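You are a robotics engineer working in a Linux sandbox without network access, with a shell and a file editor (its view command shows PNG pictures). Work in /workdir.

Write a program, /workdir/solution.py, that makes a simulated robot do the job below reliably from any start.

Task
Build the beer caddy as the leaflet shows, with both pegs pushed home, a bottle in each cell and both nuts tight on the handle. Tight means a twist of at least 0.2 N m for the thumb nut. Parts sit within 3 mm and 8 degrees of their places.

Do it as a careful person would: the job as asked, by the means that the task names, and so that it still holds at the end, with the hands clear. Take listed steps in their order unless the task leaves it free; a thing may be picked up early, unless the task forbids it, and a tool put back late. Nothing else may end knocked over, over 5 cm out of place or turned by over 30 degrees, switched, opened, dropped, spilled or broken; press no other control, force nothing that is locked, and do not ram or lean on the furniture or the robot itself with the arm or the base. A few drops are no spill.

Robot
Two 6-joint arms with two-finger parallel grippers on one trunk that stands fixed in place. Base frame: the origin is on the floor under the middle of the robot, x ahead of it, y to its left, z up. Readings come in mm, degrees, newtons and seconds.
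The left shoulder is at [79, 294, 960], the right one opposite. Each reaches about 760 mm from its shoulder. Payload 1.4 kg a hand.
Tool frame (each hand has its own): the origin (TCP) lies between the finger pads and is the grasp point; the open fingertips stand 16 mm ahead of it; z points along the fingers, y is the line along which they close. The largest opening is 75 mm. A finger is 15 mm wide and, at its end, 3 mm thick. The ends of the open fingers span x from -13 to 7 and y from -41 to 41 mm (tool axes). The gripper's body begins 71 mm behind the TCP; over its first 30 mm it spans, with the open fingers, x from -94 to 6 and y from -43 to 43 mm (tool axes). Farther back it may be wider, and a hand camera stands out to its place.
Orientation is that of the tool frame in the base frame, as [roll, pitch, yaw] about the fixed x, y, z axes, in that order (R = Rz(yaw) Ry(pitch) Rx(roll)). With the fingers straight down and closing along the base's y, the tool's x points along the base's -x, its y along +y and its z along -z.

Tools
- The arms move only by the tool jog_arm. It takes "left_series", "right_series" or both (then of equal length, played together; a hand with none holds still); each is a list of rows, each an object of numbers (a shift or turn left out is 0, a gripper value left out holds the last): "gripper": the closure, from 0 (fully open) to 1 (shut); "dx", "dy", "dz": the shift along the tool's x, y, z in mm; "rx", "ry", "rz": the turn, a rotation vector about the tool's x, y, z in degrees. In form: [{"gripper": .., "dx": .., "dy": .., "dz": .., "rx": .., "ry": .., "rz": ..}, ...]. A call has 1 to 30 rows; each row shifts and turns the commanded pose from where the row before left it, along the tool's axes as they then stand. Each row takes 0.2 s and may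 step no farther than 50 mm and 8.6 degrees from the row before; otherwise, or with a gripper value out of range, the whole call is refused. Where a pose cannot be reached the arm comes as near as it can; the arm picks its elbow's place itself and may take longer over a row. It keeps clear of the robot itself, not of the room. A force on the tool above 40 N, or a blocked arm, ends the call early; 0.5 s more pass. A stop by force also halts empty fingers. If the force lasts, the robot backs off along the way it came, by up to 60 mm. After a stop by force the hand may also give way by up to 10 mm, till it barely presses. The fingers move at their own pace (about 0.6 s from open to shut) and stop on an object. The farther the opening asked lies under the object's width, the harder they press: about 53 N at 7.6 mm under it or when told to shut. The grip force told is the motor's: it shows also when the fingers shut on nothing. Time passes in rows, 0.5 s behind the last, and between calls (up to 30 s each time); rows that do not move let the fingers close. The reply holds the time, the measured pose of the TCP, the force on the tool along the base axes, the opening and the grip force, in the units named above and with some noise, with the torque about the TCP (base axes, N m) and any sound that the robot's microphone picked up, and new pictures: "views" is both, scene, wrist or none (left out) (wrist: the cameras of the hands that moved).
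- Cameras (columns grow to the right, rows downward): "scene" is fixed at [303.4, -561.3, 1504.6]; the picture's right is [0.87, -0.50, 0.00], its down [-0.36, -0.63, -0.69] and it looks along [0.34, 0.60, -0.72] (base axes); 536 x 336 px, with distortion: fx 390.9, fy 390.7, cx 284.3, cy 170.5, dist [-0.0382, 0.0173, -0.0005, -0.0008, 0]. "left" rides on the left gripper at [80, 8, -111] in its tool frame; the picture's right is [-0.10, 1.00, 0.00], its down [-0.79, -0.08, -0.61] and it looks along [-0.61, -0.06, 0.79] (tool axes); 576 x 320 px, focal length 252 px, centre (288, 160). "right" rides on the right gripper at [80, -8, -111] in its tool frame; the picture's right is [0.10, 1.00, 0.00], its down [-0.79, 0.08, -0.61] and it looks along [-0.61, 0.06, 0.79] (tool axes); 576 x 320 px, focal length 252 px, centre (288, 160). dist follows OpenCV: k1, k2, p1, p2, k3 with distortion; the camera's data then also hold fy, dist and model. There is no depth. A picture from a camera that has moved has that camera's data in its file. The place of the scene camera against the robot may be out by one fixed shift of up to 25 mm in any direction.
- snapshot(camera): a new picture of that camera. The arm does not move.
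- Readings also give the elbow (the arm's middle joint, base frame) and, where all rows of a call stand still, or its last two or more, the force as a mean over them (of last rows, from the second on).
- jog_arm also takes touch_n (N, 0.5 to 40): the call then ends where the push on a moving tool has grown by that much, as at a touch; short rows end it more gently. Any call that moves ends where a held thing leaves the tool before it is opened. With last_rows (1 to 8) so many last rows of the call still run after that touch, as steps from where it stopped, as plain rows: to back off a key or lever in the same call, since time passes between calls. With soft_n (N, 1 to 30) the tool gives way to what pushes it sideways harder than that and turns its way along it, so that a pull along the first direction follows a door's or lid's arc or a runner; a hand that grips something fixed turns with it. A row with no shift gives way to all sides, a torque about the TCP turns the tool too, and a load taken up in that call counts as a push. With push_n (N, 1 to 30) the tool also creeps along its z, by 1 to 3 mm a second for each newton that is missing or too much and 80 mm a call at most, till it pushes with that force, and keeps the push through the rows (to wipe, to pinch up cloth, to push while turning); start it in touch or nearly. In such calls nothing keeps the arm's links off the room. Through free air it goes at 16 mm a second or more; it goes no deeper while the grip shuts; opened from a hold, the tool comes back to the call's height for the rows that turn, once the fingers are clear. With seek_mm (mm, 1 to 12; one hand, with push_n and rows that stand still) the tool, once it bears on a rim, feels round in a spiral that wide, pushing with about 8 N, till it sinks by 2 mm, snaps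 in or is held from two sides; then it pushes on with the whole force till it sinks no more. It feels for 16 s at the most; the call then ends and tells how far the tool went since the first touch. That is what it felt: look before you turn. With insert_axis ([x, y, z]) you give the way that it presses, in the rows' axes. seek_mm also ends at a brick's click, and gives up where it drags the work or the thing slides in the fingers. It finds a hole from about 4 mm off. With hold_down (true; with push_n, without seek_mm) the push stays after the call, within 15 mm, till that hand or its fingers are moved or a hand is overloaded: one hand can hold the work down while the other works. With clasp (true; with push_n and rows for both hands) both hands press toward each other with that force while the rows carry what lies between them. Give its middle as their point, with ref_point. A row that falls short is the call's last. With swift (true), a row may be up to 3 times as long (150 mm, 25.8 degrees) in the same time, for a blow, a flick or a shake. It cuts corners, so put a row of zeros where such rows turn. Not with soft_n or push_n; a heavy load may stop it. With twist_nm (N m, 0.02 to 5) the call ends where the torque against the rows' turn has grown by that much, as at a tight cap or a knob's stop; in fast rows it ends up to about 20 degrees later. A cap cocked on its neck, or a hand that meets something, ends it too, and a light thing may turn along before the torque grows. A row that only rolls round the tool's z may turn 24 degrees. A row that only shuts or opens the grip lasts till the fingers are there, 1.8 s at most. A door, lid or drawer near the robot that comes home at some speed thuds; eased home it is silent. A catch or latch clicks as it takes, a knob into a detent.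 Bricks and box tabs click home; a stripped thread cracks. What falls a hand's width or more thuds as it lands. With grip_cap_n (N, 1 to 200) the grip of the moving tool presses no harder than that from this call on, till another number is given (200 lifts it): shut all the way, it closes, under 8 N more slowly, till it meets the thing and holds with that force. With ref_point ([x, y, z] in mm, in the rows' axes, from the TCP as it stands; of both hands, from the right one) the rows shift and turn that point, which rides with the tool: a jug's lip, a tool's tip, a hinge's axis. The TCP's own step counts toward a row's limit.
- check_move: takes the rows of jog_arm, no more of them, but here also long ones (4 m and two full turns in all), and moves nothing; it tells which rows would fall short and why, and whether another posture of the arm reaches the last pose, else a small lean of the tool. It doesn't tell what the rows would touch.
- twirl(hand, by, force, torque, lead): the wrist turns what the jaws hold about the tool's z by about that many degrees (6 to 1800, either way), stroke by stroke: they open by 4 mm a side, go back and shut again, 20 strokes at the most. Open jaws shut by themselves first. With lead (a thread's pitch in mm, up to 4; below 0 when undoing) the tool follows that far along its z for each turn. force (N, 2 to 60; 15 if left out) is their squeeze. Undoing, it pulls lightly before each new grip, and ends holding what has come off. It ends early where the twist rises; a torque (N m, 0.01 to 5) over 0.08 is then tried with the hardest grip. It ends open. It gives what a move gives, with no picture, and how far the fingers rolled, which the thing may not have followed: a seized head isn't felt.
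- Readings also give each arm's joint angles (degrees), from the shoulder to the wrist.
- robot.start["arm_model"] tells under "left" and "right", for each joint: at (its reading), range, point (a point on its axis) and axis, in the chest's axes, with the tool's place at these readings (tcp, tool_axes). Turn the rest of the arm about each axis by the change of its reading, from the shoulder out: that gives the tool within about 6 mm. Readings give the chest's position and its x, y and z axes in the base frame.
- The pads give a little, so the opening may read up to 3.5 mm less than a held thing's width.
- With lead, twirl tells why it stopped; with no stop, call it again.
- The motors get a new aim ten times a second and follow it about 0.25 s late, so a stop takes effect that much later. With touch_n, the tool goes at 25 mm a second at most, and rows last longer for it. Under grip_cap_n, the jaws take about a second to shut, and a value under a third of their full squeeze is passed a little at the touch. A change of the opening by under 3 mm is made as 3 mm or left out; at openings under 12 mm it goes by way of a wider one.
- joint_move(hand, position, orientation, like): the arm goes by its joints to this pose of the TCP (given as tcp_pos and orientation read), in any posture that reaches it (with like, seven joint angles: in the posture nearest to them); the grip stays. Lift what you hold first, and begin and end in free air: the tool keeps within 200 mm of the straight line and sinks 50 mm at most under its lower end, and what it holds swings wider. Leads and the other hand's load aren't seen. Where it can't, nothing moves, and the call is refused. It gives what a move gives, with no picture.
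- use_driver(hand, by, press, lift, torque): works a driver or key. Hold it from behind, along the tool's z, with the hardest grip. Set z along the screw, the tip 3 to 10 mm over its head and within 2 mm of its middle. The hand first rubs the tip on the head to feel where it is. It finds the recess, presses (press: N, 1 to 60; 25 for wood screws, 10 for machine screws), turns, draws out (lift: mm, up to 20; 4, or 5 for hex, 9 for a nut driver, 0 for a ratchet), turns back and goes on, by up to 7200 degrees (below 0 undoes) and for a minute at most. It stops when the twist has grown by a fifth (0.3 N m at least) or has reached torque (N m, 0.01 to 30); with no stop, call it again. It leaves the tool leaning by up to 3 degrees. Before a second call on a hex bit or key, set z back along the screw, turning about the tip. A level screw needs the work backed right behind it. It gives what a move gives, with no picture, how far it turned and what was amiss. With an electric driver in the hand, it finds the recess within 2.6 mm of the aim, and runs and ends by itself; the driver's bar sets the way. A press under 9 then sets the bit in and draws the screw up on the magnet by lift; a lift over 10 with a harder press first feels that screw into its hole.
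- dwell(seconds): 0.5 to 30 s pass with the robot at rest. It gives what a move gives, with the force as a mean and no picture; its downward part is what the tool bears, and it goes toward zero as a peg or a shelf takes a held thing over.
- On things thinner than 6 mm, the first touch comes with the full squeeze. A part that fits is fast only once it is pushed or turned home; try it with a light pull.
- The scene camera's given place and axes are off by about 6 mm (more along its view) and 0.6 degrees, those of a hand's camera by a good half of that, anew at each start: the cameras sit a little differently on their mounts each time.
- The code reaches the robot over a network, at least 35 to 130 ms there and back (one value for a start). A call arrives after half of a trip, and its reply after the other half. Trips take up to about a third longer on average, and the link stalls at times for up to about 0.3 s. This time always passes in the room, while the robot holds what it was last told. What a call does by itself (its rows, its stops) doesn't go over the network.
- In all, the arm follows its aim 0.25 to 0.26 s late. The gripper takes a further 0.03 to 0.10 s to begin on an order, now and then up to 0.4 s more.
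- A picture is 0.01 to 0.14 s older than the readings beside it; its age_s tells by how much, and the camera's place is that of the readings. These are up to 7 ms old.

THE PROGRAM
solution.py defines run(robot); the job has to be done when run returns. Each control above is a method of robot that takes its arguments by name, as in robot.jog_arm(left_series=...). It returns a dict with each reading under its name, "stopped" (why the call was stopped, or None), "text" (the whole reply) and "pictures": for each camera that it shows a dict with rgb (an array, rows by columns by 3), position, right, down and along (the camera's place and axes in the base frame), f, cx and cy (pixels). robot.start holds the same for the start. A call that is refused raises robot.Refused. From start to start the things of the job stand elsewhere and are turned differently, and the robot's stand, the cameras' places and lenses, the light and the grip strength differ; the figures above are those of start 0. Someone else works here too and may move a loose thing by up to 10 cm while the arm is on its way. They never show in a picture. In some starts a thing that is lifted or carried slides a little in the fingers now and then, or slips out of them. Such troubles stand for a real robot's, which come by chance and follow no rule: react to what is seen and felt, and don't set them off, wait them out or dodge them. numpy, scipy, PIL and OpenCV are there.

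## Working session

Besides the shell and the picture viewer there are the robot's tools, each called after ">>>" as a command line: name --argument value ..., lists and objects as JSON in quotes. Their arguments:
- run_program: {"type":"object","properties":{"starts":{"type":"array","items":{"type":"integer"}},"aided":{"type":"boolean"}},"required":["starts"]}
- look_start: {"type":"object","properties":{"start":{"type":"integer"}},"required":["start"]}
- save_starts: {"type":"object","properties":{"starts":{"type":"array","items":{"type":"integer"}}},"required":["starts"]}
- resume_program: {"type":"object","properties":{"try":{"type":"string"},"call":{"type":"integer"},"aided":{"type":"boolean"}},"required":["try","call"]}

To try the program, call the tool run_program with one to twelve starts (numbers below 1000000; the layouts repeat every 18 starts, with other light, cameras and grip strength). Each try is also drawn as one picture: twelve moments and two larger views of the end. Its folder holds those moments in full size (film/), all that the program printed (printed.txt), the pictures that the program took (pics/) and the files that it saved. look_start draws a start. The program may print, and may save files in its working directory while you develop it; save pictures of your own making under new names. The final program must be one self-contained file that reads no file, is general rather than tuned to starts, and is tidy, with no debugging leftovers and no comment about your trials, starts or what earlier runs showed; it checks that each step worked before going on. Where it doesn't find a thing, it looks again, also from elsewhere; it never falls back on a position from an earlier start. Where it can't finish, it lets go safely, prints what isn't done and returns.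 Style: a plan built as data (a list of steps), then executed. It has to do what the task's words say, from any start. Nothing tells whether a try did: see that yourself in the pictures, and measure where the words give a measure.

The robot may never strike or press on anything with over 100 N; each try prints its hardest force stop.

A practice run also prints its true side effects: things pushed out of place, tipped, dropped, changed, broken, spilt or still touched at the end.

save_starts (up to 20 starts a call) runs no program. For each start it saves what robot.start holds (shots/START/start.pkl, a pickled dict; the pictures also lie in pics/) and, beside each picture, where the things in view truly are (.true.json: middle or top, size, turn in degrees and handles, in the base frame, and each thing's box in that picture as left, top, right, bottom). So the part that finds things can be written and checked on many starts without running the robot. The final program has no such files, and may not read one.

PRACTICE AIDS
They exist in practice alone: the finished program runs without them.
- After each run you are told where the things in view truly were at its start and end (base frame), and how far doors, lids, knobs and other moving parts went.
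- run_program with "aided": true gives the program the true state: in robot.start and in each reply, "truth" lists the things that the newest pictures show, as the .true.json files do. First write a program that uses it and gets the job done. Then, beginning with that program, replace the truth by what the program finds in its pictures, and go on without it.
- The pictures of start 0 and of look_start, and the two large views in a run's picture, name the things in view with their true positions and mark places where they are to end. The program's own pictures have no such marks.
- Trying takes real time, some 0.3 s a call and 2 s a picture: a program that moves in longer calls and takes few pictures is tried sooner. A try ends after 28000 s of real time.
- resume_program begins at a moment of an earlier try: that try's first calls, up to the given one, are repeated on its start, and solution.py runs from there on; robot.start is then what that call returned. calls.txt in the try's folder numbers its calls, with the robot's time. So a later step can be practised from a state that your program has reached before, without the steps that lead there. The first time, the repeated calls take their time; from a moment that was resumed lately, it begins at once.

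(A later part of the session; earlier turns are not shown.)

>>> run_program --starts '[69,70,71,72,73,74,75,76,77,79,80,82]'

```text
start 69: the program ran to its end; ended at 2120 s after 1316 calls; force stops 0; side effects: none; picture: runs/054_start69/film.png
truly, at the start (base frame, mm): caddy floor middle [526.0, -38.0, 752.0], turned -92.0 degrees; end board middle [545.0, 272.0, 862.0], turned -90.0 degrees; locking peg middle [403.0, -199.0, 749.0], turned -89.0 degrees; side slat middle [310.0, 220.0, 780.0], turned -90.0 degrees; end board middle [545.0, 208.0, 862.0], turned 90.0 degrees; locking peg middle [362.0, -220.0, 749.0], turned -81.0 degrees; side slat middle [362.0, 220.0, 780.0], turned -90.0 degrees; notched divider middle [365.0, -305.0, 780.0], turned 0.0 degrees; forked divider middle [414.0, 220.0, 776.0], turned -90.0 degrees; handle bar middle [391.0, 111.0, 748.0], turned -1.0 degrees; stubby bottle middle [605.0, 125.0, 824.0], turned -128.0 degrees; stubby bottle middle [582.0, -271.0, 824.0], turned 179.0 degrees; stubby bottle middle [483.0, -191.0, 824.0], turned 144.0 degrees; stubby bottle middle [365.0, -92.0, 824.0], turned -117.0 degrees; thumb nut middle [446.0, -265.0, 747.0], turned -107.0 degrees; thumb nut middle [283.0, -58.0, 747.0], turned 129.0 degrees
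truly, at the end (base frame, mm): caddy floor middle [372.0, 1.0, 752.0], turned -60.0 degrees; end board middle [339.0, 58.0, 862.0], turned -60.0 degrees; locking peg middle [330.0, 74.0, 754.0], turned 132.0 degrees; side slat middle [428.0, 34.0, 800.0], turned -60.0 degrees; end board middle [406.0, -55.0, 862.0], turned 120.0 degrees; locking peg middle [415.0, -71.0, 754.0], turned 104.0 degrees; side slat middle [317.0, -31.0, 800.0], turned -60.0 degrees; notched divider middle [372.0, 1.0, 792.0], turned 30.0 degrees; handle bar middle [372.0, 2.0, 957.0], turned -60.0 degrees; stubby bottle middle [360.0, -41.0, 848.0], turned -145.0 degrees; stubby bottle middle [329.0, 12.0, 848.0], turned -106.0 degrees; stubby bottle middle [384.0, 43.0, 848.0], turned -147.0 degrees; stubby bottle middle [417.0, -11.0, 848.0], turned -121.0 degrees; thumb nut middle [406.0, -55.0, 972.0], turned -128.0 degrees; thumb nut middle [339.0, 58.0, 972.0], turned 66.0 degrees; white hose middle [335.0, -496.0, 744.0]
set a nut on its stud: there is no place to which the nut can be moved
set a nut on its stud: there is no place to which the nut can be moved
set a nut on its stud: the nut is not where it was
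set a nut on its stud: there is no place to which the nut can be moved

start 70: the program ran to its end; ended at 2221 s after 1336 calls; force stops 0; side effects: none; picture: runs/054_start70/film.png
truly, at the start (base frame, mm): caddy floor middle [549.0, 153.0, 752.0], turned 180.0 degrees; end board middle [545.0, 422.0, 862.0], turned -90.0 degrees; locking peg middle [465.0, -37.0, 749.0], turned -99.0 degrees; side slat middle [310.0, 370.0, 780.0], turned -90.0 degrees; end board middle [545.0, 358.0, 862.0], turned 90.0 degrees; locking peg middle [405.0, -68.0, 749.0], turned -60.0 degrees; side slat middle [362.0, 370.0, 780.0], turned -90.0 degrees; notched divider middle [365.0, -155.0, 780.0], turned 0.0 degrees; forked divider middle [414.0, 370.0, 776.0], turned -90.0 degrees; handle bar middle [379.0, 122.0, 748.0], turned -100.0 degrees; stubby bottle middle [627.0, -47.0, 824.0], turned -105.0 degrees; stubby bottle middle [565.0, -146.0, 824.0], turned -156.0 degrees; stubby bottle middle [535.0, -47.0, 824.0], turned -77.0 degrees; stubby bottle middle [736.0, -180.0, 824.0], turned 10.0 degrees; thumb nut middle [394.0, 258.0, 747.0], turned -55.0 degrees; thumb nut middle [319.0, -22.0, 747.0], turned -18.0 degrees
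truly, at the end (base frame, mm): caddy floor middle [392.0, 67.0, 752.0], turned -59.0 degrees; end board middle [359.0, 123.0, 862.0], turned -60.0 degrees; locking peg middle [350.0, 139.0, 754.0], turned 179.0 degrees; end board middle [426.0, 10.0, 862.0], turned 121.0 degrees; locking peg middle [436.0, -7.0, 754.0], turned 37.0 degrees; side slat middle [337.0, 34.0, 800.0], turned 121.0 degrees; handle bar middle [392.0, 67.0, 957.0], turned -59.0 degrees; stubby bottle middle [403.0, 110.0, 848.0], turned -85.0 degrees; stubby bottle middle [436.0, 55.0, 848.0], turned -172.0 degrees; stubby bottle middle [380.0, 23.0, 848.0], turned -128.0 degrees; stubby bottle middle [350.0, 77.0, 848.0], turned 55.0 degrees; thumb nut middle [359.0, 123.0, 972.0], turned -111.0 degrees; thumb nut middle [426.0, 10.0, 972.0], turned -48.0 degrees; white hose middle [335.0, -346.0, 744.0]; hose plug middle [307.0, -477.0, 748.0], turned 3.0 degrees; hose plug middle [363.0, -477.0, 748.0], turned 3.0 degrees

start 71: the program ran to its end; ended at 2178 s after 1386 calls; force stops 0; side effects: none; picture: runs/054_start71/film.png
truly, at the start (base frame, mm): caddy floor middle [488.0, 101.0, 752.0], turned -43.0 degrees; end board middle [545.0, 372.0, 862.0], turned -90.0 degrees; locking peg middle [402.0, -82.0, 749.0], turned -93.0 degrees; side slat middle [310.0, 320.0, 780.0], turned -90.0 degrees; end board middle [545.0, 308.0, 862.0], turned 90.0 degrees; locking peg middle [347.0, -80.0, 749.0], turned -90.0 degrees; side slat middle [362.0, 320.0, 780.0], turned -90.0 degrees; notched divider middle [365.0, -205.0, 780.0], turned 0.0 degrees; forked divider middle [414.0, 320.0, 776.0], turned -90.0 degrees; handle bar middle [325.0, 56.0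, 748.0], turned 87.0 degrees; stubby bottle middle [625.0, -79.0, 824.0], turned -37.0 degrees; stubby bottle middle [599.0, -182.0, 824.0], turned -94.0 degrees; stubby bottle middle [488.0, -91.0, 824.0], turned -71.0 degrees; stubby bottle middle [476.0, -231.0, 824.0], turned -99.0 degrees; thumb nut middle [434.0, -165.0, 747.0], turned 113.0 degrees; thumb nut middle [282.0, -162.0, 747.0], turned 82.0 degrees
truly, at the end (base frame, mm): caddy floor middle [403.0, 8.0, 752.0], turned -57.0 degrees; end board middle [367.0, 63.0, 862.0], turned -57.0 degrees; locking peg middle [357.0, 78.0, 754.0], turned 128.0 degrees; side slat middle [349.0, -27.0, 800.0], turned 123.0 degrees; end board middle [439.0, -48.0, 862.0], turned 123.0 degrees; locking peg middle [449.0, -63.0, 754.0], turned 95.0 degrees; side slat middle [457.0, 42.0, 800.0], turned 123.0 degrees; notched divider middle [404.0, 8.0, 792.0], turned 33.0 degrees; forked divider middle [404.0, 8.0, 796.0], turned 123.0 degrees; handle bar middle [403.0, 8.0, 957.0], turned 122.0 degrees; stubby bottle middle [413.0, 52.0, 848.0], turned 27.0 degrees; stubby bottle middle [362.0, 16.0, 848.0], turned -51.0 degrees; stubby bottle middle [392.0, -35.0, 848.0], turned -51.0 degrees; stubby bottle middle [446.0, -1.0, 848.0], turned -113.0 degrees; thumb nut middle [439.0, -48.0, 972.0], turned -59.0 degrees; thumb nut middle [367.0, 63.0, 972.0], turned 69.0 degrees
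push a peg home: the peg is not where it was
make sure that a peg has stayed home: the peg sits badly
make sure that the first nut is still tight: the arm can't take that pose from this posture
make sure that the first nut is still tight: the arm can't take that pose from this posture

start 72: the program ran to its end; ended at 1034 s after 486 calls; force stops 0; side effects: none; picture: runs/054_start72/film.png
truly, at the start (base frame, mm): caddy floor middle [545.0, 105.0, 752.0], turned -95.0 degrees; end board middle [595.0, 372.0, 862.0], turned -90.0 degrees; locking peg middle [488.0, -77.0, 749.0], turned -64.0 degrees; side slat middle [360.0, 320.0, 780.0], turned -90.0 degrees; end board middle [595.0, 308.0, 862.0], turned 90.0 degrees; locking peg middle [337.0, -39.0, 749.0], turned -96.0 degrees; side slat middle [412.0, 320.0, 780.0], turned -90.0 degrees; notched divider middle [415.0, -205.0, 780.0], turned 0.0 degrees; forked divider middle [464.0, 320.0, 776.0], turned -90.0 degrees; handle bar middle [408.0, 45.0, 748.0], turned -93.0 degrees; stubby bottle middle [608.0, -130.0, 824.0], turned -159.0 degrees; stubby bottle middle [684.0, 173.0, 824.0], turned 79.0 degrees; stubby bottle middle [772.0, -205.0, 824.0], turned -4.0 degrees; stubby bottle middle [610.0, -219.0, 824.0], turned -113.0 degrees; thumb nut middle [649.0, -59.0, 747.0], turned 141.0 degrees; thumb nut middle [367.0, -151.0, 747.0], turned -162.0 degrees
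truly, at the end (base frame, mm): caddy floor middle [517.0, 65.0, 752.0], turned -91.0 degrees; end board middle [519.0, 131.0, 863.0], turned -91.0 degrees; locking peg middle [381.0, -177.0, 769.0], turned -153.0 degrees; side slat middle [360.0, 320.0, 780.0], turned -90.0 degrees; end board middle [516.0, -1.0, 862.0], turned 89.0 degrees; locking peg middle [337.0, -39.0, 749.0], turned -96.0 degrees; side slat middle [412.0, 320.0, 780.0], turned -90.0 degrees; notched divider middle [425.0, -172.0, 757.0], turned -1.0 degrees; forked divider middle [464.0, 320.0, 776.0], turned -90.0 degrees; handle bar middle [466.0, 450.0, 748.0], turned 16.0 degrees; stubby bottle middle [439.0, -347.0, 766.0], turned -178.0 degrees; stubby bottle middle [684.0, 173.0, 824.0], turned 79.0 degrees; stubby bottle middle [772.0, -205.0, 824.0], turned -4.0 degrees; stubby bottle middle [610.0, -219.0, 824.0], turned -113.0 degrees; thumb nut middle [649.0, -59.0, 747.0], turned 141.0 degrees; thumb nut middle [367.0, -151.0, 747.0], turned -162.0 degrees
push a peg home: not found: bottle, notched divider, nut
push a peg home: not found: bottle, notched divider, nut
push a peg home: not found: bottle, notched divider, nut
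push a peg home: not found: bottle, notched divider, nut
push a peg home: not found: bottle, notched divider, nut
push a peg home: not found: bottle, notched divider, nut
Not done: push a peg home; push a peg home; slide the caddy close before the robot; slide a slat into the grooves; slide a slat into the grooves; stand the notched divider in its slot; cross it with the forked divider; make sure that a peg has stayed home; make sure that a peg has stayed home; put a bottle into a cell; put a bottle into a cell; put a bottle into a cell; put a bottle into a cell; lay the handle over the studs; set a nut on its stud; set a nut on its stud; screw a nut tight; screw a nut tight; make sure that the first nut is still tight; make sure that a peg is still home; make sure that a peg is still home

start 73: the program ran to its end; ended at 2273 s after 1428 calls; force stops 0; side effects: none; picture: runs/054_start73/film.png
truly, at the start (base frame, mm): caddy floor middle [647.0, 84.0, 752.0], turned -75.0 degrees; end board middle [645.0, 372.0, 862.0], turned -90.0 degrees; locking peg middle [511.0, -90.0, 749.0], turned -111.0 degrees; side slat middle [410.0, 320.0, 780.0], turned -90.0 degrees; end board middle [645.0, 308.0, 862.0], turned 90.0 degrees; locking peg middle [449.0, 14.0, 749.0], turned -89.0 degrees; side slat middle [462.0, 320.0, 780.0], turned -90.0 degrees; notched divider middle [465.0, -205.0, 780.0], turned 0.0 degrees; forked divider middle [514.0, 320.0, 776.0], turned -90.0 degrees; handle bar middle [501.0, 106.0, 748.0], turned -89.0 degrees; stubby bottle middle [689.0, -102.0, 824.0], turned -46.0 degrees; stubby bottle middle [594.0, -101.0, 824.0], turned 37.0 degrees; stubby bottle middle [405.0, -110.0, 824.0], turned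 89.0 degrees; stubby bottle middle [600.0, -209.0, 824.0], turned -105.0 degrees; thumb nut middle [447.0, 204.0, 747.0], turned -86.0 degrees; thumb nut middle [371.0, 63.0, 747.0], turned -31.0 degrees
truly, at the end (base frame, mm): caddy floor middle [442.0, 72.0, 752.0], turned -69.0 degrees; end board middle [418.0, 133.0, 862.0], turned -69.0 degrees; locking peg middle [473.0, -6.0, 754.0], turned -73.0 degrees; side slat middle [383.0, 49.0, 800.0], turned -69.0 degrees; end board middle [466.0, 11.0, 862.0], turned 111.0 degrees; locking peg middle [411.0, 150.0, 754.0], turned -53.0 degrees; side slat middle [502.0, 95.0, 800.0], turned -69.0 degrees; notched divider middle [442.0, 72.0, 792.0], turned 22.0 degrees; forked divider middle [442.0, 72.0, 796.0], turned 112.0 degrees; handle bar middle [442.0, 72.0, 957.0], turned -68.0 degrees; stubby bottle middle [401.0, 88.0, 848.0], turned -11.0 degrees; stubby bottle middle [460.0, 112.0, 848.0], turned 26.0 degrees; stubby bottle middle [483.0, 56.0, 848.0], turned 77.0 degrees; stubby bottle middle [424.0, 29.0, 848.0], turned -131.0 degrees; thumb nut middle [466.0, 11.0, 972.0], turned 152.0 degrees; thumb nut middle [418.0, 133.0, 972.0], turned -83.0 degrees

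start 74: the program ran to its end; ended at 2123 s after 1306 calls; force stops 0; side effects: none; picture: runs/054_start74/film.png
truly, at the start (base frame, mm): caddy floor middle [535.0, 9.0, 752.0], turned -177.0 degrees; end board middle [595.0, 272.0, 862.0], turned -90.0 degrees; locking peg middle [474.0, -229.0, 749.0], turned -107.0 degrees; side slat middle [360.0, 220.0, 780.0], turned -90.0 degrees; end board middle [595.0, 208.0, 862.0], turned 90.0 degrees; locking peg middle [403.0, -201.0, 749.0], turned -63.0 degrees; side slat middle [412.0, 220.0, 780.0], turned -90.0 degrees; notched divider middle [415.0, -305.0, 780.0], turned 0.0 degrees; forked divider middle [464.0, 220.0, 776.0], turned -90.0 degrees; handle bar middle [402.0, -116.0, 748.0], turned 179.0 degrees; stubby bottle middle [649.0, -204.0, 824.0], turned -34.0 degrees; stubby bottle middle [634.0, -344.0, 824.0], turned -158.0 degrees; stubby bottle middle [549.0, -174.0, 824.0], turned -92.0 degrees; stubby bottle middle [549.0, -336.0, 824.0], turned 92.0 degrees; thumb nut middle [539.0, -239.0, 747.0], turned 119.0 degrees; thumb nut middle [368.0, 23.0, 747.0], turned -7.0 degrees
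truly, at the end (base frame, mm): caddy floor middle [388.0, -27.0, 752.0], turned 121.0 degrees; end board middle [354.0, 29.0, 862.0], turned -59.0 degrees; locking peg middle [344.0, 46.0, 754.0], turned -157.0 degrees; side slat middle [443.0, 7.0, 800.0], turned -59.0 degrees; end board middle [423.0, -82.0, 862.0], turned 121.0 degrees; locking peg middle [432.0, -99.0, 754.0], turned 37.0 degrees; side slat middle [333.0, -60.0, 800.0], turned -59.0 degrees; notched divider middle [388.0, -27.0, 792.0], turned 31.0 degrees; forked divider middle [387.0, -27.0, 796.0], turned -58.0 degrees; handle bar middle [388.0, -26.0, 957.0], turned 121.0 degrees; stubby bottle middle [430.0, -39.0, 848.0], turned -78.0 degrees; stubby bottle middle [399.0, 16.0, 848.0], turned -70.0 degrees; stubby bottle middle [377.0, -70.0, 848.0], turned -131.0 degrees; stubby bottle middle [345.0, -18.0, 848.0], turned 179.0 degrees; thumb nut middle [354.0, 29.0, 972.0], turned 135.0 degrees; thumb nut middle [423.0, -82.0, 972.0], turned -67.0 degrees

start 75: the program ran to its end; ended at 1843 s after 1237 calls; force stops 0; side effects: none; picture: runs/054_start75/film.png
truly, at the start (base frame, mm): caddy floor middle [495.0, 50.0, 752.0], turned -156.0 degrees; end board middle [545.0, 322.0, 862.0], turned -90.0 degrees; locking peg middle [430.0, -194.0, 749.0], turned -113.0 degrees; side slat middle [310.0, 270.0, 780.0], turned -90.0 degrees; end board middle [545.0, 258.0, 862.0], turned 90.0 degrees; locking peg middle [408.0, -114.0, 749.0], turned -86.0 degrees; side slat middle [362.0, 270.0, 780.0], turned -90.0 degrees; notched divider middle [365.0, -255.0, 780.0], turned 0.0 degrees; forked divider middle [414.0, 270.0, 776.0], turned -90.0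 degrees; handle bar middle [337.0, 79.0, 748.0], turned -88.0 degrees; stubby bottle middle [607.0, -161.0, 824.0], turned 74.0 degrees; stubby bottle middle [580.0, -282.0, 824.0], turned 100.0 degrees; stubby bottle middle [516.0, -113.0, 824.0], turned -138.0 degrees; stubby bottle middle [499.0, -202.0, 824.0], turned 94.0 degrees; thumb nut middle [315.0, -149.0, 747.0], turned 165.0 degrees; thumb nut middle [317.0, -312.0, 747.0], turned 44.0 degrees
truly, at the end (base frame, mm): caddy floor middle [385.0, 6.0, 752.0], turned -59.0 degrees; end board middle [350.0, 61.0, 862.0], turned -59.0 degrees; locking peg middle [429.0, -66.0, 754.0], turned -97.0 degrees; side slat middle [440.0, 39.0, 800.0], turned -59.0 degrees; end board middle [419.0, -50.0, 862.0], turned 121.0 degrees; locking peg middle [340.0, 79.0, 754.0], turned -141.0 degrees; side slat middle [330.0, -28.0, 800.0], turned -59.0 degrees; notched divider middle [384.0, 5.0, 792.0], turned 31.0 degrees; handle bar middle [385.0, 6.0, 957.0], turned -58.0 degrees; stubby bottle middle [396.0, 49.0, 848.0], turned 146.0 degrees; stubby bottle middle [374.0, -37.0, 848.0], turned 87.0 degrees; stubby bottle middle [340.0, 15.0, 848.0], turned -97.0 degrees; stubby bottle middle [429.0, -5.0, 848.0], turned 78.0 degrees; thumb nut middle [419.0, -50.0, 972.0], turned 112.0 degrees; thumb nut middle [350.0, 61.0, 972.0], turned 5.0 degrees; white hose middle [335.0, -446.0, 744.0]
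slide the caddy close before the robot: the handle is not where it was

start 76: the program ran to its end; ended at 1985 s after 1267 calls; force stops 0; side effects: none; picture: runs/054_start76/film.png
truly, at the start (base frame, mm): caddy floor middle [449.0, 117.0, 752.0], turned -98.0 degrees; end board middle [545.0, 372.0, 862.0], turned -90.0 degrees; locking peg middle [299.0, 26.0, 749.0], turned -123.0 degrees; side slat middle [310.0, 320.0, 780.0], turned -90.0 degrees; end board middle [545.0, 308.0, 862.0], turned 90.0 degrees; locking peg middle [309.0, -75.0, 749.0], turned -93.0 degrees; side slat middle [362.0, 320.0, 780.0], turned -90.0 degrees; notched divider middle [365.0, -205.0, 780.0], turned 0.0 degrees; forked divider middle [414.0, 320.0, 776.0], turned -90.0 degrees; handle bar middle [271.0, -219.0, 748.0], turned -89.0 degrees; stubby bottle middle [621.0, 115.0, 824.0], turned 10.0 degrees; stubby bottle middle [621.0, -67.0, 824.0], turned -50.0 degrees; stubby bottle middle [515.0, -244.0, 824.0], turned 151.0 degrees; stubby bottle middle [502.0, -56.0, 824.0], turned 178.0 degrees; thumb nut middle [440.0, -155.0, 747.0], turned 151.0 degrees; thumb nut middle [420.0, -19.0, 747.0], turned -131.0 degrees
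truly, at the end (base frame, mm): caddy floor middle [387.0, 67.0, 752.0], turned -59.0 degrees; end board middle [354.0, 124.0, 862.0], turned -59.0 degrees; locking peg middle [343.0, 140.0, 754.0], turned 39.0 degrees; side slat middle [332.0, 34.0, 800.0], turned 121.0 degrees; end board middle [421.0, 11.0, 862.0], turned 121.0 degrees; locking peg middle [431.0, -5.0, 754.0], turned 90.0 degrees; side slat middle [442.0, 100.0, 800.0], turned -59.0 degrees; notched divider middle [387.0, 67.0, 792.0], turned 31.0 degrees; forked divider middle [388.0, 67.0, 796.0], turned 123.0 degrees; handle bar middle [387.0, 68.0, 957.0], turned -59.0 degrees; stubby bottle middle [430.0, 57.0, 848.0], turned -35.0 degrees; stubby bottle middle [376.0, 23.0, 848.0], turned -81.0 degrees; stubby bottle middle [399.0, 110.0, 848.0], turned -137.0 degrees; stubby bottle middle [346.0, 76.0, 848.0], turned -123.0 degrees; thumb nut middle [354.0, 123.0, 972.0], turned 149.0 degrees; thumb nut middle [421.0, 11.0, 972.0], turned 55.0 degrees
lay the handle over the studs: the handle has been moved
lay the handle over the studs: the handle has been moved

start 77: the program ran to its end; ended at 2051 s after 1336 calls; force stops 0; side effects: none; picture: runs/054_start77/film.png
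truly, at the start (base frame, mm): caddy floor middle [493.0, 26.0, 752.0], turned 6.0 degrees; end board middle [495.0, 322.0, 862.0], turned -90.0 degrees; locking peg middle [361.0, -168.0, 749.0], turned -93.0 degrees; side slat middle [260.0, 270.0, 780.0], turned -90.0 degrees; end board middle [495.0, 258.0, 862.0], turned 90.0 degrees; locking peg middle [302.0, -178.0, 749.0], turned -65.0 degrees; side slat middle [312.0, 270.0, 780.0], turned -90.0 degrees; notched divider middle [315.0, -255.0, 780.0], turned 0.0 degrees; forked divider middle [364.0, 270.0, 776.0], turned -90.0 degrees; handle bar middle [326.0, 17.0, 748.0], turned -70.0 degrees; stubby bottle middle [552.0, -110.0, 824.0], turned 85.0 degrees; stubby bottle middle [550.0, -218.0, 824.0], turned -106.0 degrees; stubby bottle middle [448.0, -114.0, 824.0], turned 88.0 degrees; stubby bottle middle [438.0, -200.0, 824.0], turned 61.0 degrees; thumb nut middle [462.0, 192.0, 747.0], turned 103.0 degrees; thumb nut middle [239.0, 45.0, 747.0], turned -110.0 degrees
truly, at the end (base frame, mm): caddy floor middle [380.0, 25.0, 752.0], turned 117.0 degrees; end board middle [350.0, 84.0, 863.0], turned -63.0 degrees; locking peg middle [342.0, 101.0, 754.0], turned 34.0 degrees; side slat middle [322.0, -4.0, 800.0], turned -63.0 degrees; end board middle [410.0, -33.0, 862.0], turned 117.0 degrees; locking peg middle [418.0, -50.0, 754.0], turned 87.0 degrees; side slat middle [437.0, 54.0, 800.0], turned -63.0 degrees; handle bar middle [380.0, 25.0, 957.0], turned -63.0 degrees; stubby bottle middle [363.0, -16.0, 848.0], turned 77.0 degrees; stubby bottle middle [421.0, 13.0, 848.0], turned -112.0 degrees; stubby bottle middle [395.0, 69.0, 848.0], turned 112.0 degrees; stubby bottle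 middle [337.0, 37.0, 848.0], turned 117.0 degrees; thumb nut middle [350.0, 84.0, 972.0], turned 56.0 degrees; thumb nut middle [410.0, -33.0, 972.0], turned -157.0 degrees; white hose middle [285.0, -446.0, 744.0]; red hose middle [390.0, -446.0, 744.0]
lay the handle over the studs: a part has slipped out of the fingers
screw a nut tight: the arm can't take that pose from this posture

start 79: the program ran to its end; ended at 767 s after 417 calls; force stops 0; side effects: none; picture: runs/054_start79/film.png
truly, at the start (base frame, mm): caddy floor middle [476.0, 120.0, 752.0], turned 83.0 degrees; end board middle [495.0, 422.0, 862.0], turned -90.0 degrees; locking peg middle [271.0, 57.0, 749.0], turned -103.0 degrees; side slat middle [260.0, 370.0, 780.0], turned -90.0 degrees; end board middle [495.0, 358.0, 862.0], turned 90.0 degrees; locking peg middle [268.0, -63.0, 749.0], turned -54.0 degrees; side slat middle [312.0, 370.0, 780.0], turned -90.0 degrees; notched divider middle [315.0, -155.0, 780.0], turned 0.0 degrees; forked divider middle [364.0, 370.0, 776.0], turned -90.0 degrees; handle bar middle [506.0, 282.0, 748.0], turned 18.0 degrees; stubby bottle middle [299.0, 180.0, 824.0], turned 9.0 degrees; stubby bottle middle [259.0, -205.0, 824.0], turned -94.0 degrees; stubby bottle middle [558.0, -161.0, 824.0], turned -78.0 degrees; stubby bottle middle [515.0, -43.0, 824.0], turned -9.0 degrees; thumb nut middle [351.0, 31.0, 747.0], turned -45.0 degrees; thumb nut middle [403.0, -19.0, 747.0], turned -4.0 degrees
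truly, at the end (base frame, mm): caddy floor middle [402.0, 58.0, 752.0], turned 120.0 degrees; end board middle [369.0, 116.0, 862.0], turned -60.0 degrees; locking peg middle [360.0, 132.0, 754.0], turned 37.0 degrees; side slat middle [457.0, 91.0, 800.0], turned 120.0 degrees; end board middle [435.0, 1.0, 863.0], turned 120.0 degrees; locking peg middle [445.0, -15.0, 754.0], turned -157.0 degrees; side slat middle [317.0, 370.0, 780.0], turned -90.0 degrees; notched divider middle [315.0, -155.0, 780.0], turned 0.0 degrees; forked divider middle [364.0, 370.0, 776.0], turned -90.0 degrees; handle bar middle [608.0, 440.0, 748.0], turned 78.0 degrees; stubby bottle middle [596.0, 261.0, 824.0], turned 30.0 degrees; stubby bottle middle [259.0, -205.0, 824.0], turned -94.0 degrees; stubby bottle middle [558.0, -161.0, 824.0], turned -78.0 degrees; stubby bottle middle [472.0, 502.0, 824.0], turned 35.0 degrees; thumb nut middle [242.0, 51.0, 747.0], turned 10.0 degrees; thumb nut middle [246.0, -32.0, 747.0], turned -20.0 degrees
find the parts: stopped in row 15 (left hand): the arm was blocked (forearm on something outside)
find the parts: an arm leant on something
slide a slat into the grooves: the fingers shut to 0.0 mm instead of holding the slat
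slide a slat into the grooves: the slat has been moved
slide a slat into the grooves: the slat is not where it was
slide a slat into the grooves: the slat is lost
slide a slat into the grooves: the slat is lost
slide a slat into the grooves: the slat is lost
slide a slat into the grooves: the slat is lost
slide a slat into the grooves: the slat is lost
slide a slat into the grooves: the slat is lost
slide a slat into the grooves: the slat is lost
slide a slat into the grooves: the slat is lost
slide a slat into the grooves: the slat is lost
slide a slat into the grooves: the slat is lost
slide a slat into the grooves: the slat is lost
slide a slat into the grooves: the slat is lost
Not done: slide a slat into the grooves; stand the notched divider in its slot; cross it with the forked divider; make sure that a peg has stayed home; make sure that a peg has stayed home; put a bottle into a cell; put a bottle into a cell; put a bottle into a cell; put a bottle into a cell; lay the handle over the studs; set a nut on its stud; set a nut on its stud; screw a nut tight; screw a nut tight; make sure that the first nut is still tight; make sure that a peg is still home; make sure that a peg is still home

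start 80: the program ran to its end; ended at 2711 s after 1676 calls; force stops 0; side effects: none; picture: runs/054_start80/film.png
truly, at the start (base frame, mm): caddy floor middle [478.0, 12.0, 752.0], turned 89.0 degrees; end board middle [545.0, 272.0, 862.0], turned -90.0 degrees; locking peg middle [409.0, -142.0, 749.0], turned -85.0 degrees; side slat middle [310.0, 220.0, 780.0], turned -90.0 degrees; end board middle [545.0, 208.0, 862.0], turned 90.0 degrees; locking peg middle [368.0, -243.0, 749.0], turned -95.0 degrees; side slat middle [362.0, 220.0, 780.0], turned -90.0 degrees; notched divider middle [365.0, -305.0, 780.0], turned 0.0 degrees; forked divider middle [414.0, 220.0, 776.0], turned -90.0 degrees; handle bar middle [307.0, -163.0, 748.0], turned 106.0 degrees; stubby bottle middle [589.0, -200.0, 824.0], turned 139.0 degrees; stubby bottle middle [577.0, -313.0, 824.0], turned -108.0 degrees; stubby bottle middle [476.0, -210.0, 824.0], turned -9.0 degrees; stubby bottle middle [488.0, -339.0, 824.0], turned 170.0 degrees; thumb nut middle [623.0, -98.0, 747.0], turned 26.0 degrees; thumb nut middle [340.0, -352.0, 747.0], turned 17.0 degrees
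truly, at the end (base frame, mm): caddy floor middle [375.0, -13.0, 752.0], turned 121.0 degrees; end board middle [341.0, 43.0, 862.0], turned -59.0 degrees; locking peg middle [331.0, 60.0, 754.0], turned -156.0 degrees; side slat middle [430.0, 21.0, 800.0], turned -59.0 degrees; end board middle [410.0, -69.0, 862.0], turned 121.0 degrees; locking peg middle [419.0, -84.0, 754.0], turned -148.0 degrees; side slat middle [320.0, -46.0, 800.0], turned -58.0 degrees; notched divider middle [376.0, -13.0, 792.0], turned 31.0 degrees; handle bar middle [375.0, -12.0, 957.0], turned 122.0 degrees; stubby bottle middle [387.0, 29.0, 848.0], turned -148.0 degrees; stubby bottle middle [332.0, -5.0, 848.0], turned -31.0 degrees; stubby bottle middle [363.0, -56.0, 848.0], turned 6.0 degrees; stubby bottle middle [420.0, -23.0, 848.0], turned 169.0 degrees; thumb nut middle [341.0, 43.0, 972.0], turned 21.0 degrees; thumb nut middle [410.0, -69.0, 972.0], turned 72.0 degrees; white hose middle [335.0, -496.0, 744.0]
push a peg home: stopped in row 5 (right hand): the held thing left the tool
lay the handle over the studs: stopped in row 6 (left hand): the held thing left the tool
lay the handle over the studs: the handle does not go into its place
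lay the handle over the studs: the handle does not go into its place
lay the handle over the studs: the handle does not go into its place
lay the handle over the studs: the handle does not go into its place
lay the handle over the studs: the handle does not go into its place

start 82: the program ran to its end; ended at 2106 s after 1333 calls; force stops 0; side effects: none; picture: runs/054_start82/film.png
truly, at the start (base frame, mm): caddy floor middle [468.0, 171.0, 752.0], turned 75.0 degrees; end board middle [495.0, 422.0, 862.0], turned -90.0 degrees; locking peg middle [355.0, -23.0, 749.0], turned -89.0 degrees; side slat middle [260.0, 370.0, 780.0], turned -90.0 degrees; end board middle [495.0, 358.0, 862.0], turned 90.0 degrees; locking peg middle [296.0, -62.0, 749.0], turned -77.0 degrees; side slat middle [312.0, 370.0, 780.0], turned -90.0 degrees; notched divider middle [315.0, -155.0, 780.0], turned 0.0 degrees; forked divider middle [364.0, 370.0, 776.0], turned -90.0 degrees; handle bar middle [294.0, 199.0, 748.0], turned -69.0 degrees; stubby bottle middle [566.0, -8.0, 824.0], turned -113.0 degrees; stubby bottle middle [568.0, -161.0, 824.0], turned 109.0 degrees; stubby bottle middle [433.0, -64.0, 824.0], turned 134.0 degrees; stubby bottle middle [263.0, 56.0, 824.0], turned 158.0 degrees; thumb nut middle [332.0, -207.0, 747.0], turned 75.0 degrees; thumb nut middle [243.0, -119.0, 747.0], turned 136.0 degrees
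truly, at the end (base frame, mm): caddy floor middle [395.0, 131.0, 752.0], turned 115.0 degrees; end board middle [368.0, 190.0, 862.0], turned -65.0 degrees; locking peg middle [360.0, 207.0, 754.0], turned 107.0 degrees; side slat middle [337.0, 104.0, 800.0], turned 115.0 degrees; end board middle [423.0, 71.0, 862.0], turned 115.0 degrees; locking peg middle [431.0, 54.0, 754.0], turned 31.0 degrees; side slat middle [454.0, 158.0, 800.0], turned 115.0 degrees; forked divider middle [395.0, 131.0, 796.0], turned 113.0 degrees; handle bar middle [395.0, 131.0, 957.0], turned -66.0 degrees; stubby bottle middle [380.0, 88.0, 848.0], turned -155.0 degrees; stubby bottle middle [437.0, 115.0, 848.0], turned 116.0 degrees; stubby bottle middle [410.0, 172.0, 848.0], turned 138.0 degrees; stubby bottle middle [354.0, 145.0, 848.0], turned -178.0 degrees; thumb nut middle [368.0, 190.0, 972.0], turned 80.0 degrees; thumb nut middle [423.0, 71.0, 972.0], turned 141.0 degrees; white hose middle [285.0, -346.0, 744.0]
push a peg home: the peg sits badly
```

```bash
cd /workdir && ls runs/054_start72 runs/054_start72/film && ls runs/054_start72/pics | wc -l && head -c 600 runs/054_start72/calls.txt && echo && awk '{print substr($0,1,110)}' runs/054_start72/calls.txt | sed -n 150,260p
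```

```text
runs/054_start72:
calls.txt
film
film.png
pics
printed.txt
solution.py

runs/054_start72/film:
00_0s.png
01_49s.png
02_76s.png
03_131s.png
04_184s.png
05_232s.png
06_325s.png
07_409s.png
08_586s.png
09_820s.png
10_911s.png
11_1034s.png
450
1 6.0 s jog_arm
2 6.1 s snapshot
3 14.9 s jog_arm
4 15.0 s snapshot
5 22.4 s jog_arm
6 22.5 s snapshot
7 26.6 s jog_arm
8 26.6 s snapshot
9 33.8 s jog_arm
10 33.9 s snapshot
11 39.1 s jog_arm
12 39.1 s snapshot
13 43.8 s jog_arm
14 43.8 s snapshot
15 49.0 s jog_arm
16 49.1 s snapshot
17 54.0 s jog_arm
18 54.1 s snapshot
19 56.8 s jog_arm
20 56.9 s snapshot
21 60.5 s jog_arm
22 60.5 s snapshot
23 64.7 s jog_arm
24 64.7 s snapshot
25 69.5 s jog_arm
26 69.6 s snapshot
27 75.7 s jog_arm
28 75.8 s snapshot
29 78.8 s jog_arm
30 78.8 s snapshot
31 92.2 s jog_arm
32 92.3 s snapshot
33 96.2 s jog_arm
3
150 277.1 s jog_arm
151 277.1 s snapshot
152 281.6 s jog_arm
153 281.7 s snapshot
154 283.8 s jog_arm
155 283.9 s snapshot
156 286.1 s jog_arm
157 287.1 s jog_arm
158 288.2 s jog_arm
159 290.2 s jog_arm
160 290.3 s snapshot
161 295.3 s jog_arm
162 296.4 s dwell
163 296.7 s snapshot
164 298.7 s jog_arm
165 301.1 s jog_arm
166 302.1 s jog_arm
167 303.2 s jog_arm
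168 307.5 s jog_arm
169 307.6 s snapshot
170 312.5 s jog_arm
171 312.6 s snapshot
172 319.2 s jog_arm
173 319.2 s snapshot
174 325.3 s jog_arm
175 325.4 s snapshot
176 333.1 s jog_arm
177 335.1 s jog_arm
178 335.1 s snapshot
179 340.4 s jog_arm
180 340.4 s snapshot
181 344.6 s jog_arm
182 344.7 s snapshot
183 349.3 s jog_arm
184 349.4 s snapshot
185 354.0 s jog_arm
186 354.1 s snapshot
187 360.9 s jog_arm
188 361.0 s snapshot
189 365.4 s jog_arm
190 365.4 s snapshot
191 373.8 s jog_arm
192 373.9 s snapshot
193 378.1 s jog_arm
194 378.2 s snapshot
195 386.4 s jog_arm
196 387.7 s jog_arm
197 387.8 s snapshot
198 388.1 s snapshot
199 388.3 s snapshot
200 388.8 s snapshot
201 389.1 s snapshot
202 394.9 s jog_arm
203 395.0 s snapshot
204 400.8 s jog_arm
205 400.8 s snapshot
206 405.5 s jog_arm
207 405.5 s snapshot
208 408.5 s jog_arm
209 408.6 s snapshot
210 416.4 s jog_arm
211 417.3 s jog_arm
212 417.4 s snapshot
213 421.0 s jog_arm
214 421.1 s snapshot
215 428.6 s jog_arm
216 429.6 s jog_arm
217 429.7 s snapshot
218 436.6 s jog_arm
219 436.6 s snapshot
220 439.2 s jog_arm
221 439.3 s snapshot
222 443.3 s jog_arm
223 443.4 s snapshot
224 446.8 s jog_arm
225 446.8 s snapshot
226 454.6 s jog_arm
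227 457.9 s jog_arm
228 458.0 s snapshot
229 461.4 s jog_arm
230 461.5 s snapshot
231 468.1 s jog_arm
232 468.1 s snapshot
233 474.1 s jog_arm
234 474.2 s snapshot
235 478.5 s jog_arm
236 478.6 s snapshot
237 485.3 s jog_arm
238 485.4 s snapshot
239 492.7 s jog_arm
240 494.1 s jog_arm
241 494.1 s snapshot
242 500.9 s jog_arm
243 500.9 s snapshot
244 504.4 s jog_arm
245 504.5 s snapshot
246 507.6 s jog_arm
247 507.7 s snapshot
248 513.4 s jog_arm
249 513.5 s snapshot
250 520.7 s jog_arm
251 520.8 s snapshot
252 527.0 s jog_arm
253 527.0 s snapshot
254 529.6 s jog_arm
255 529.7 s snapshot
256 530.1 s snapshot
257 530.5 s snapshot
258 530.8 s snapshot
259 531.2 s snapshot
260 535.9 s jog_arm
```

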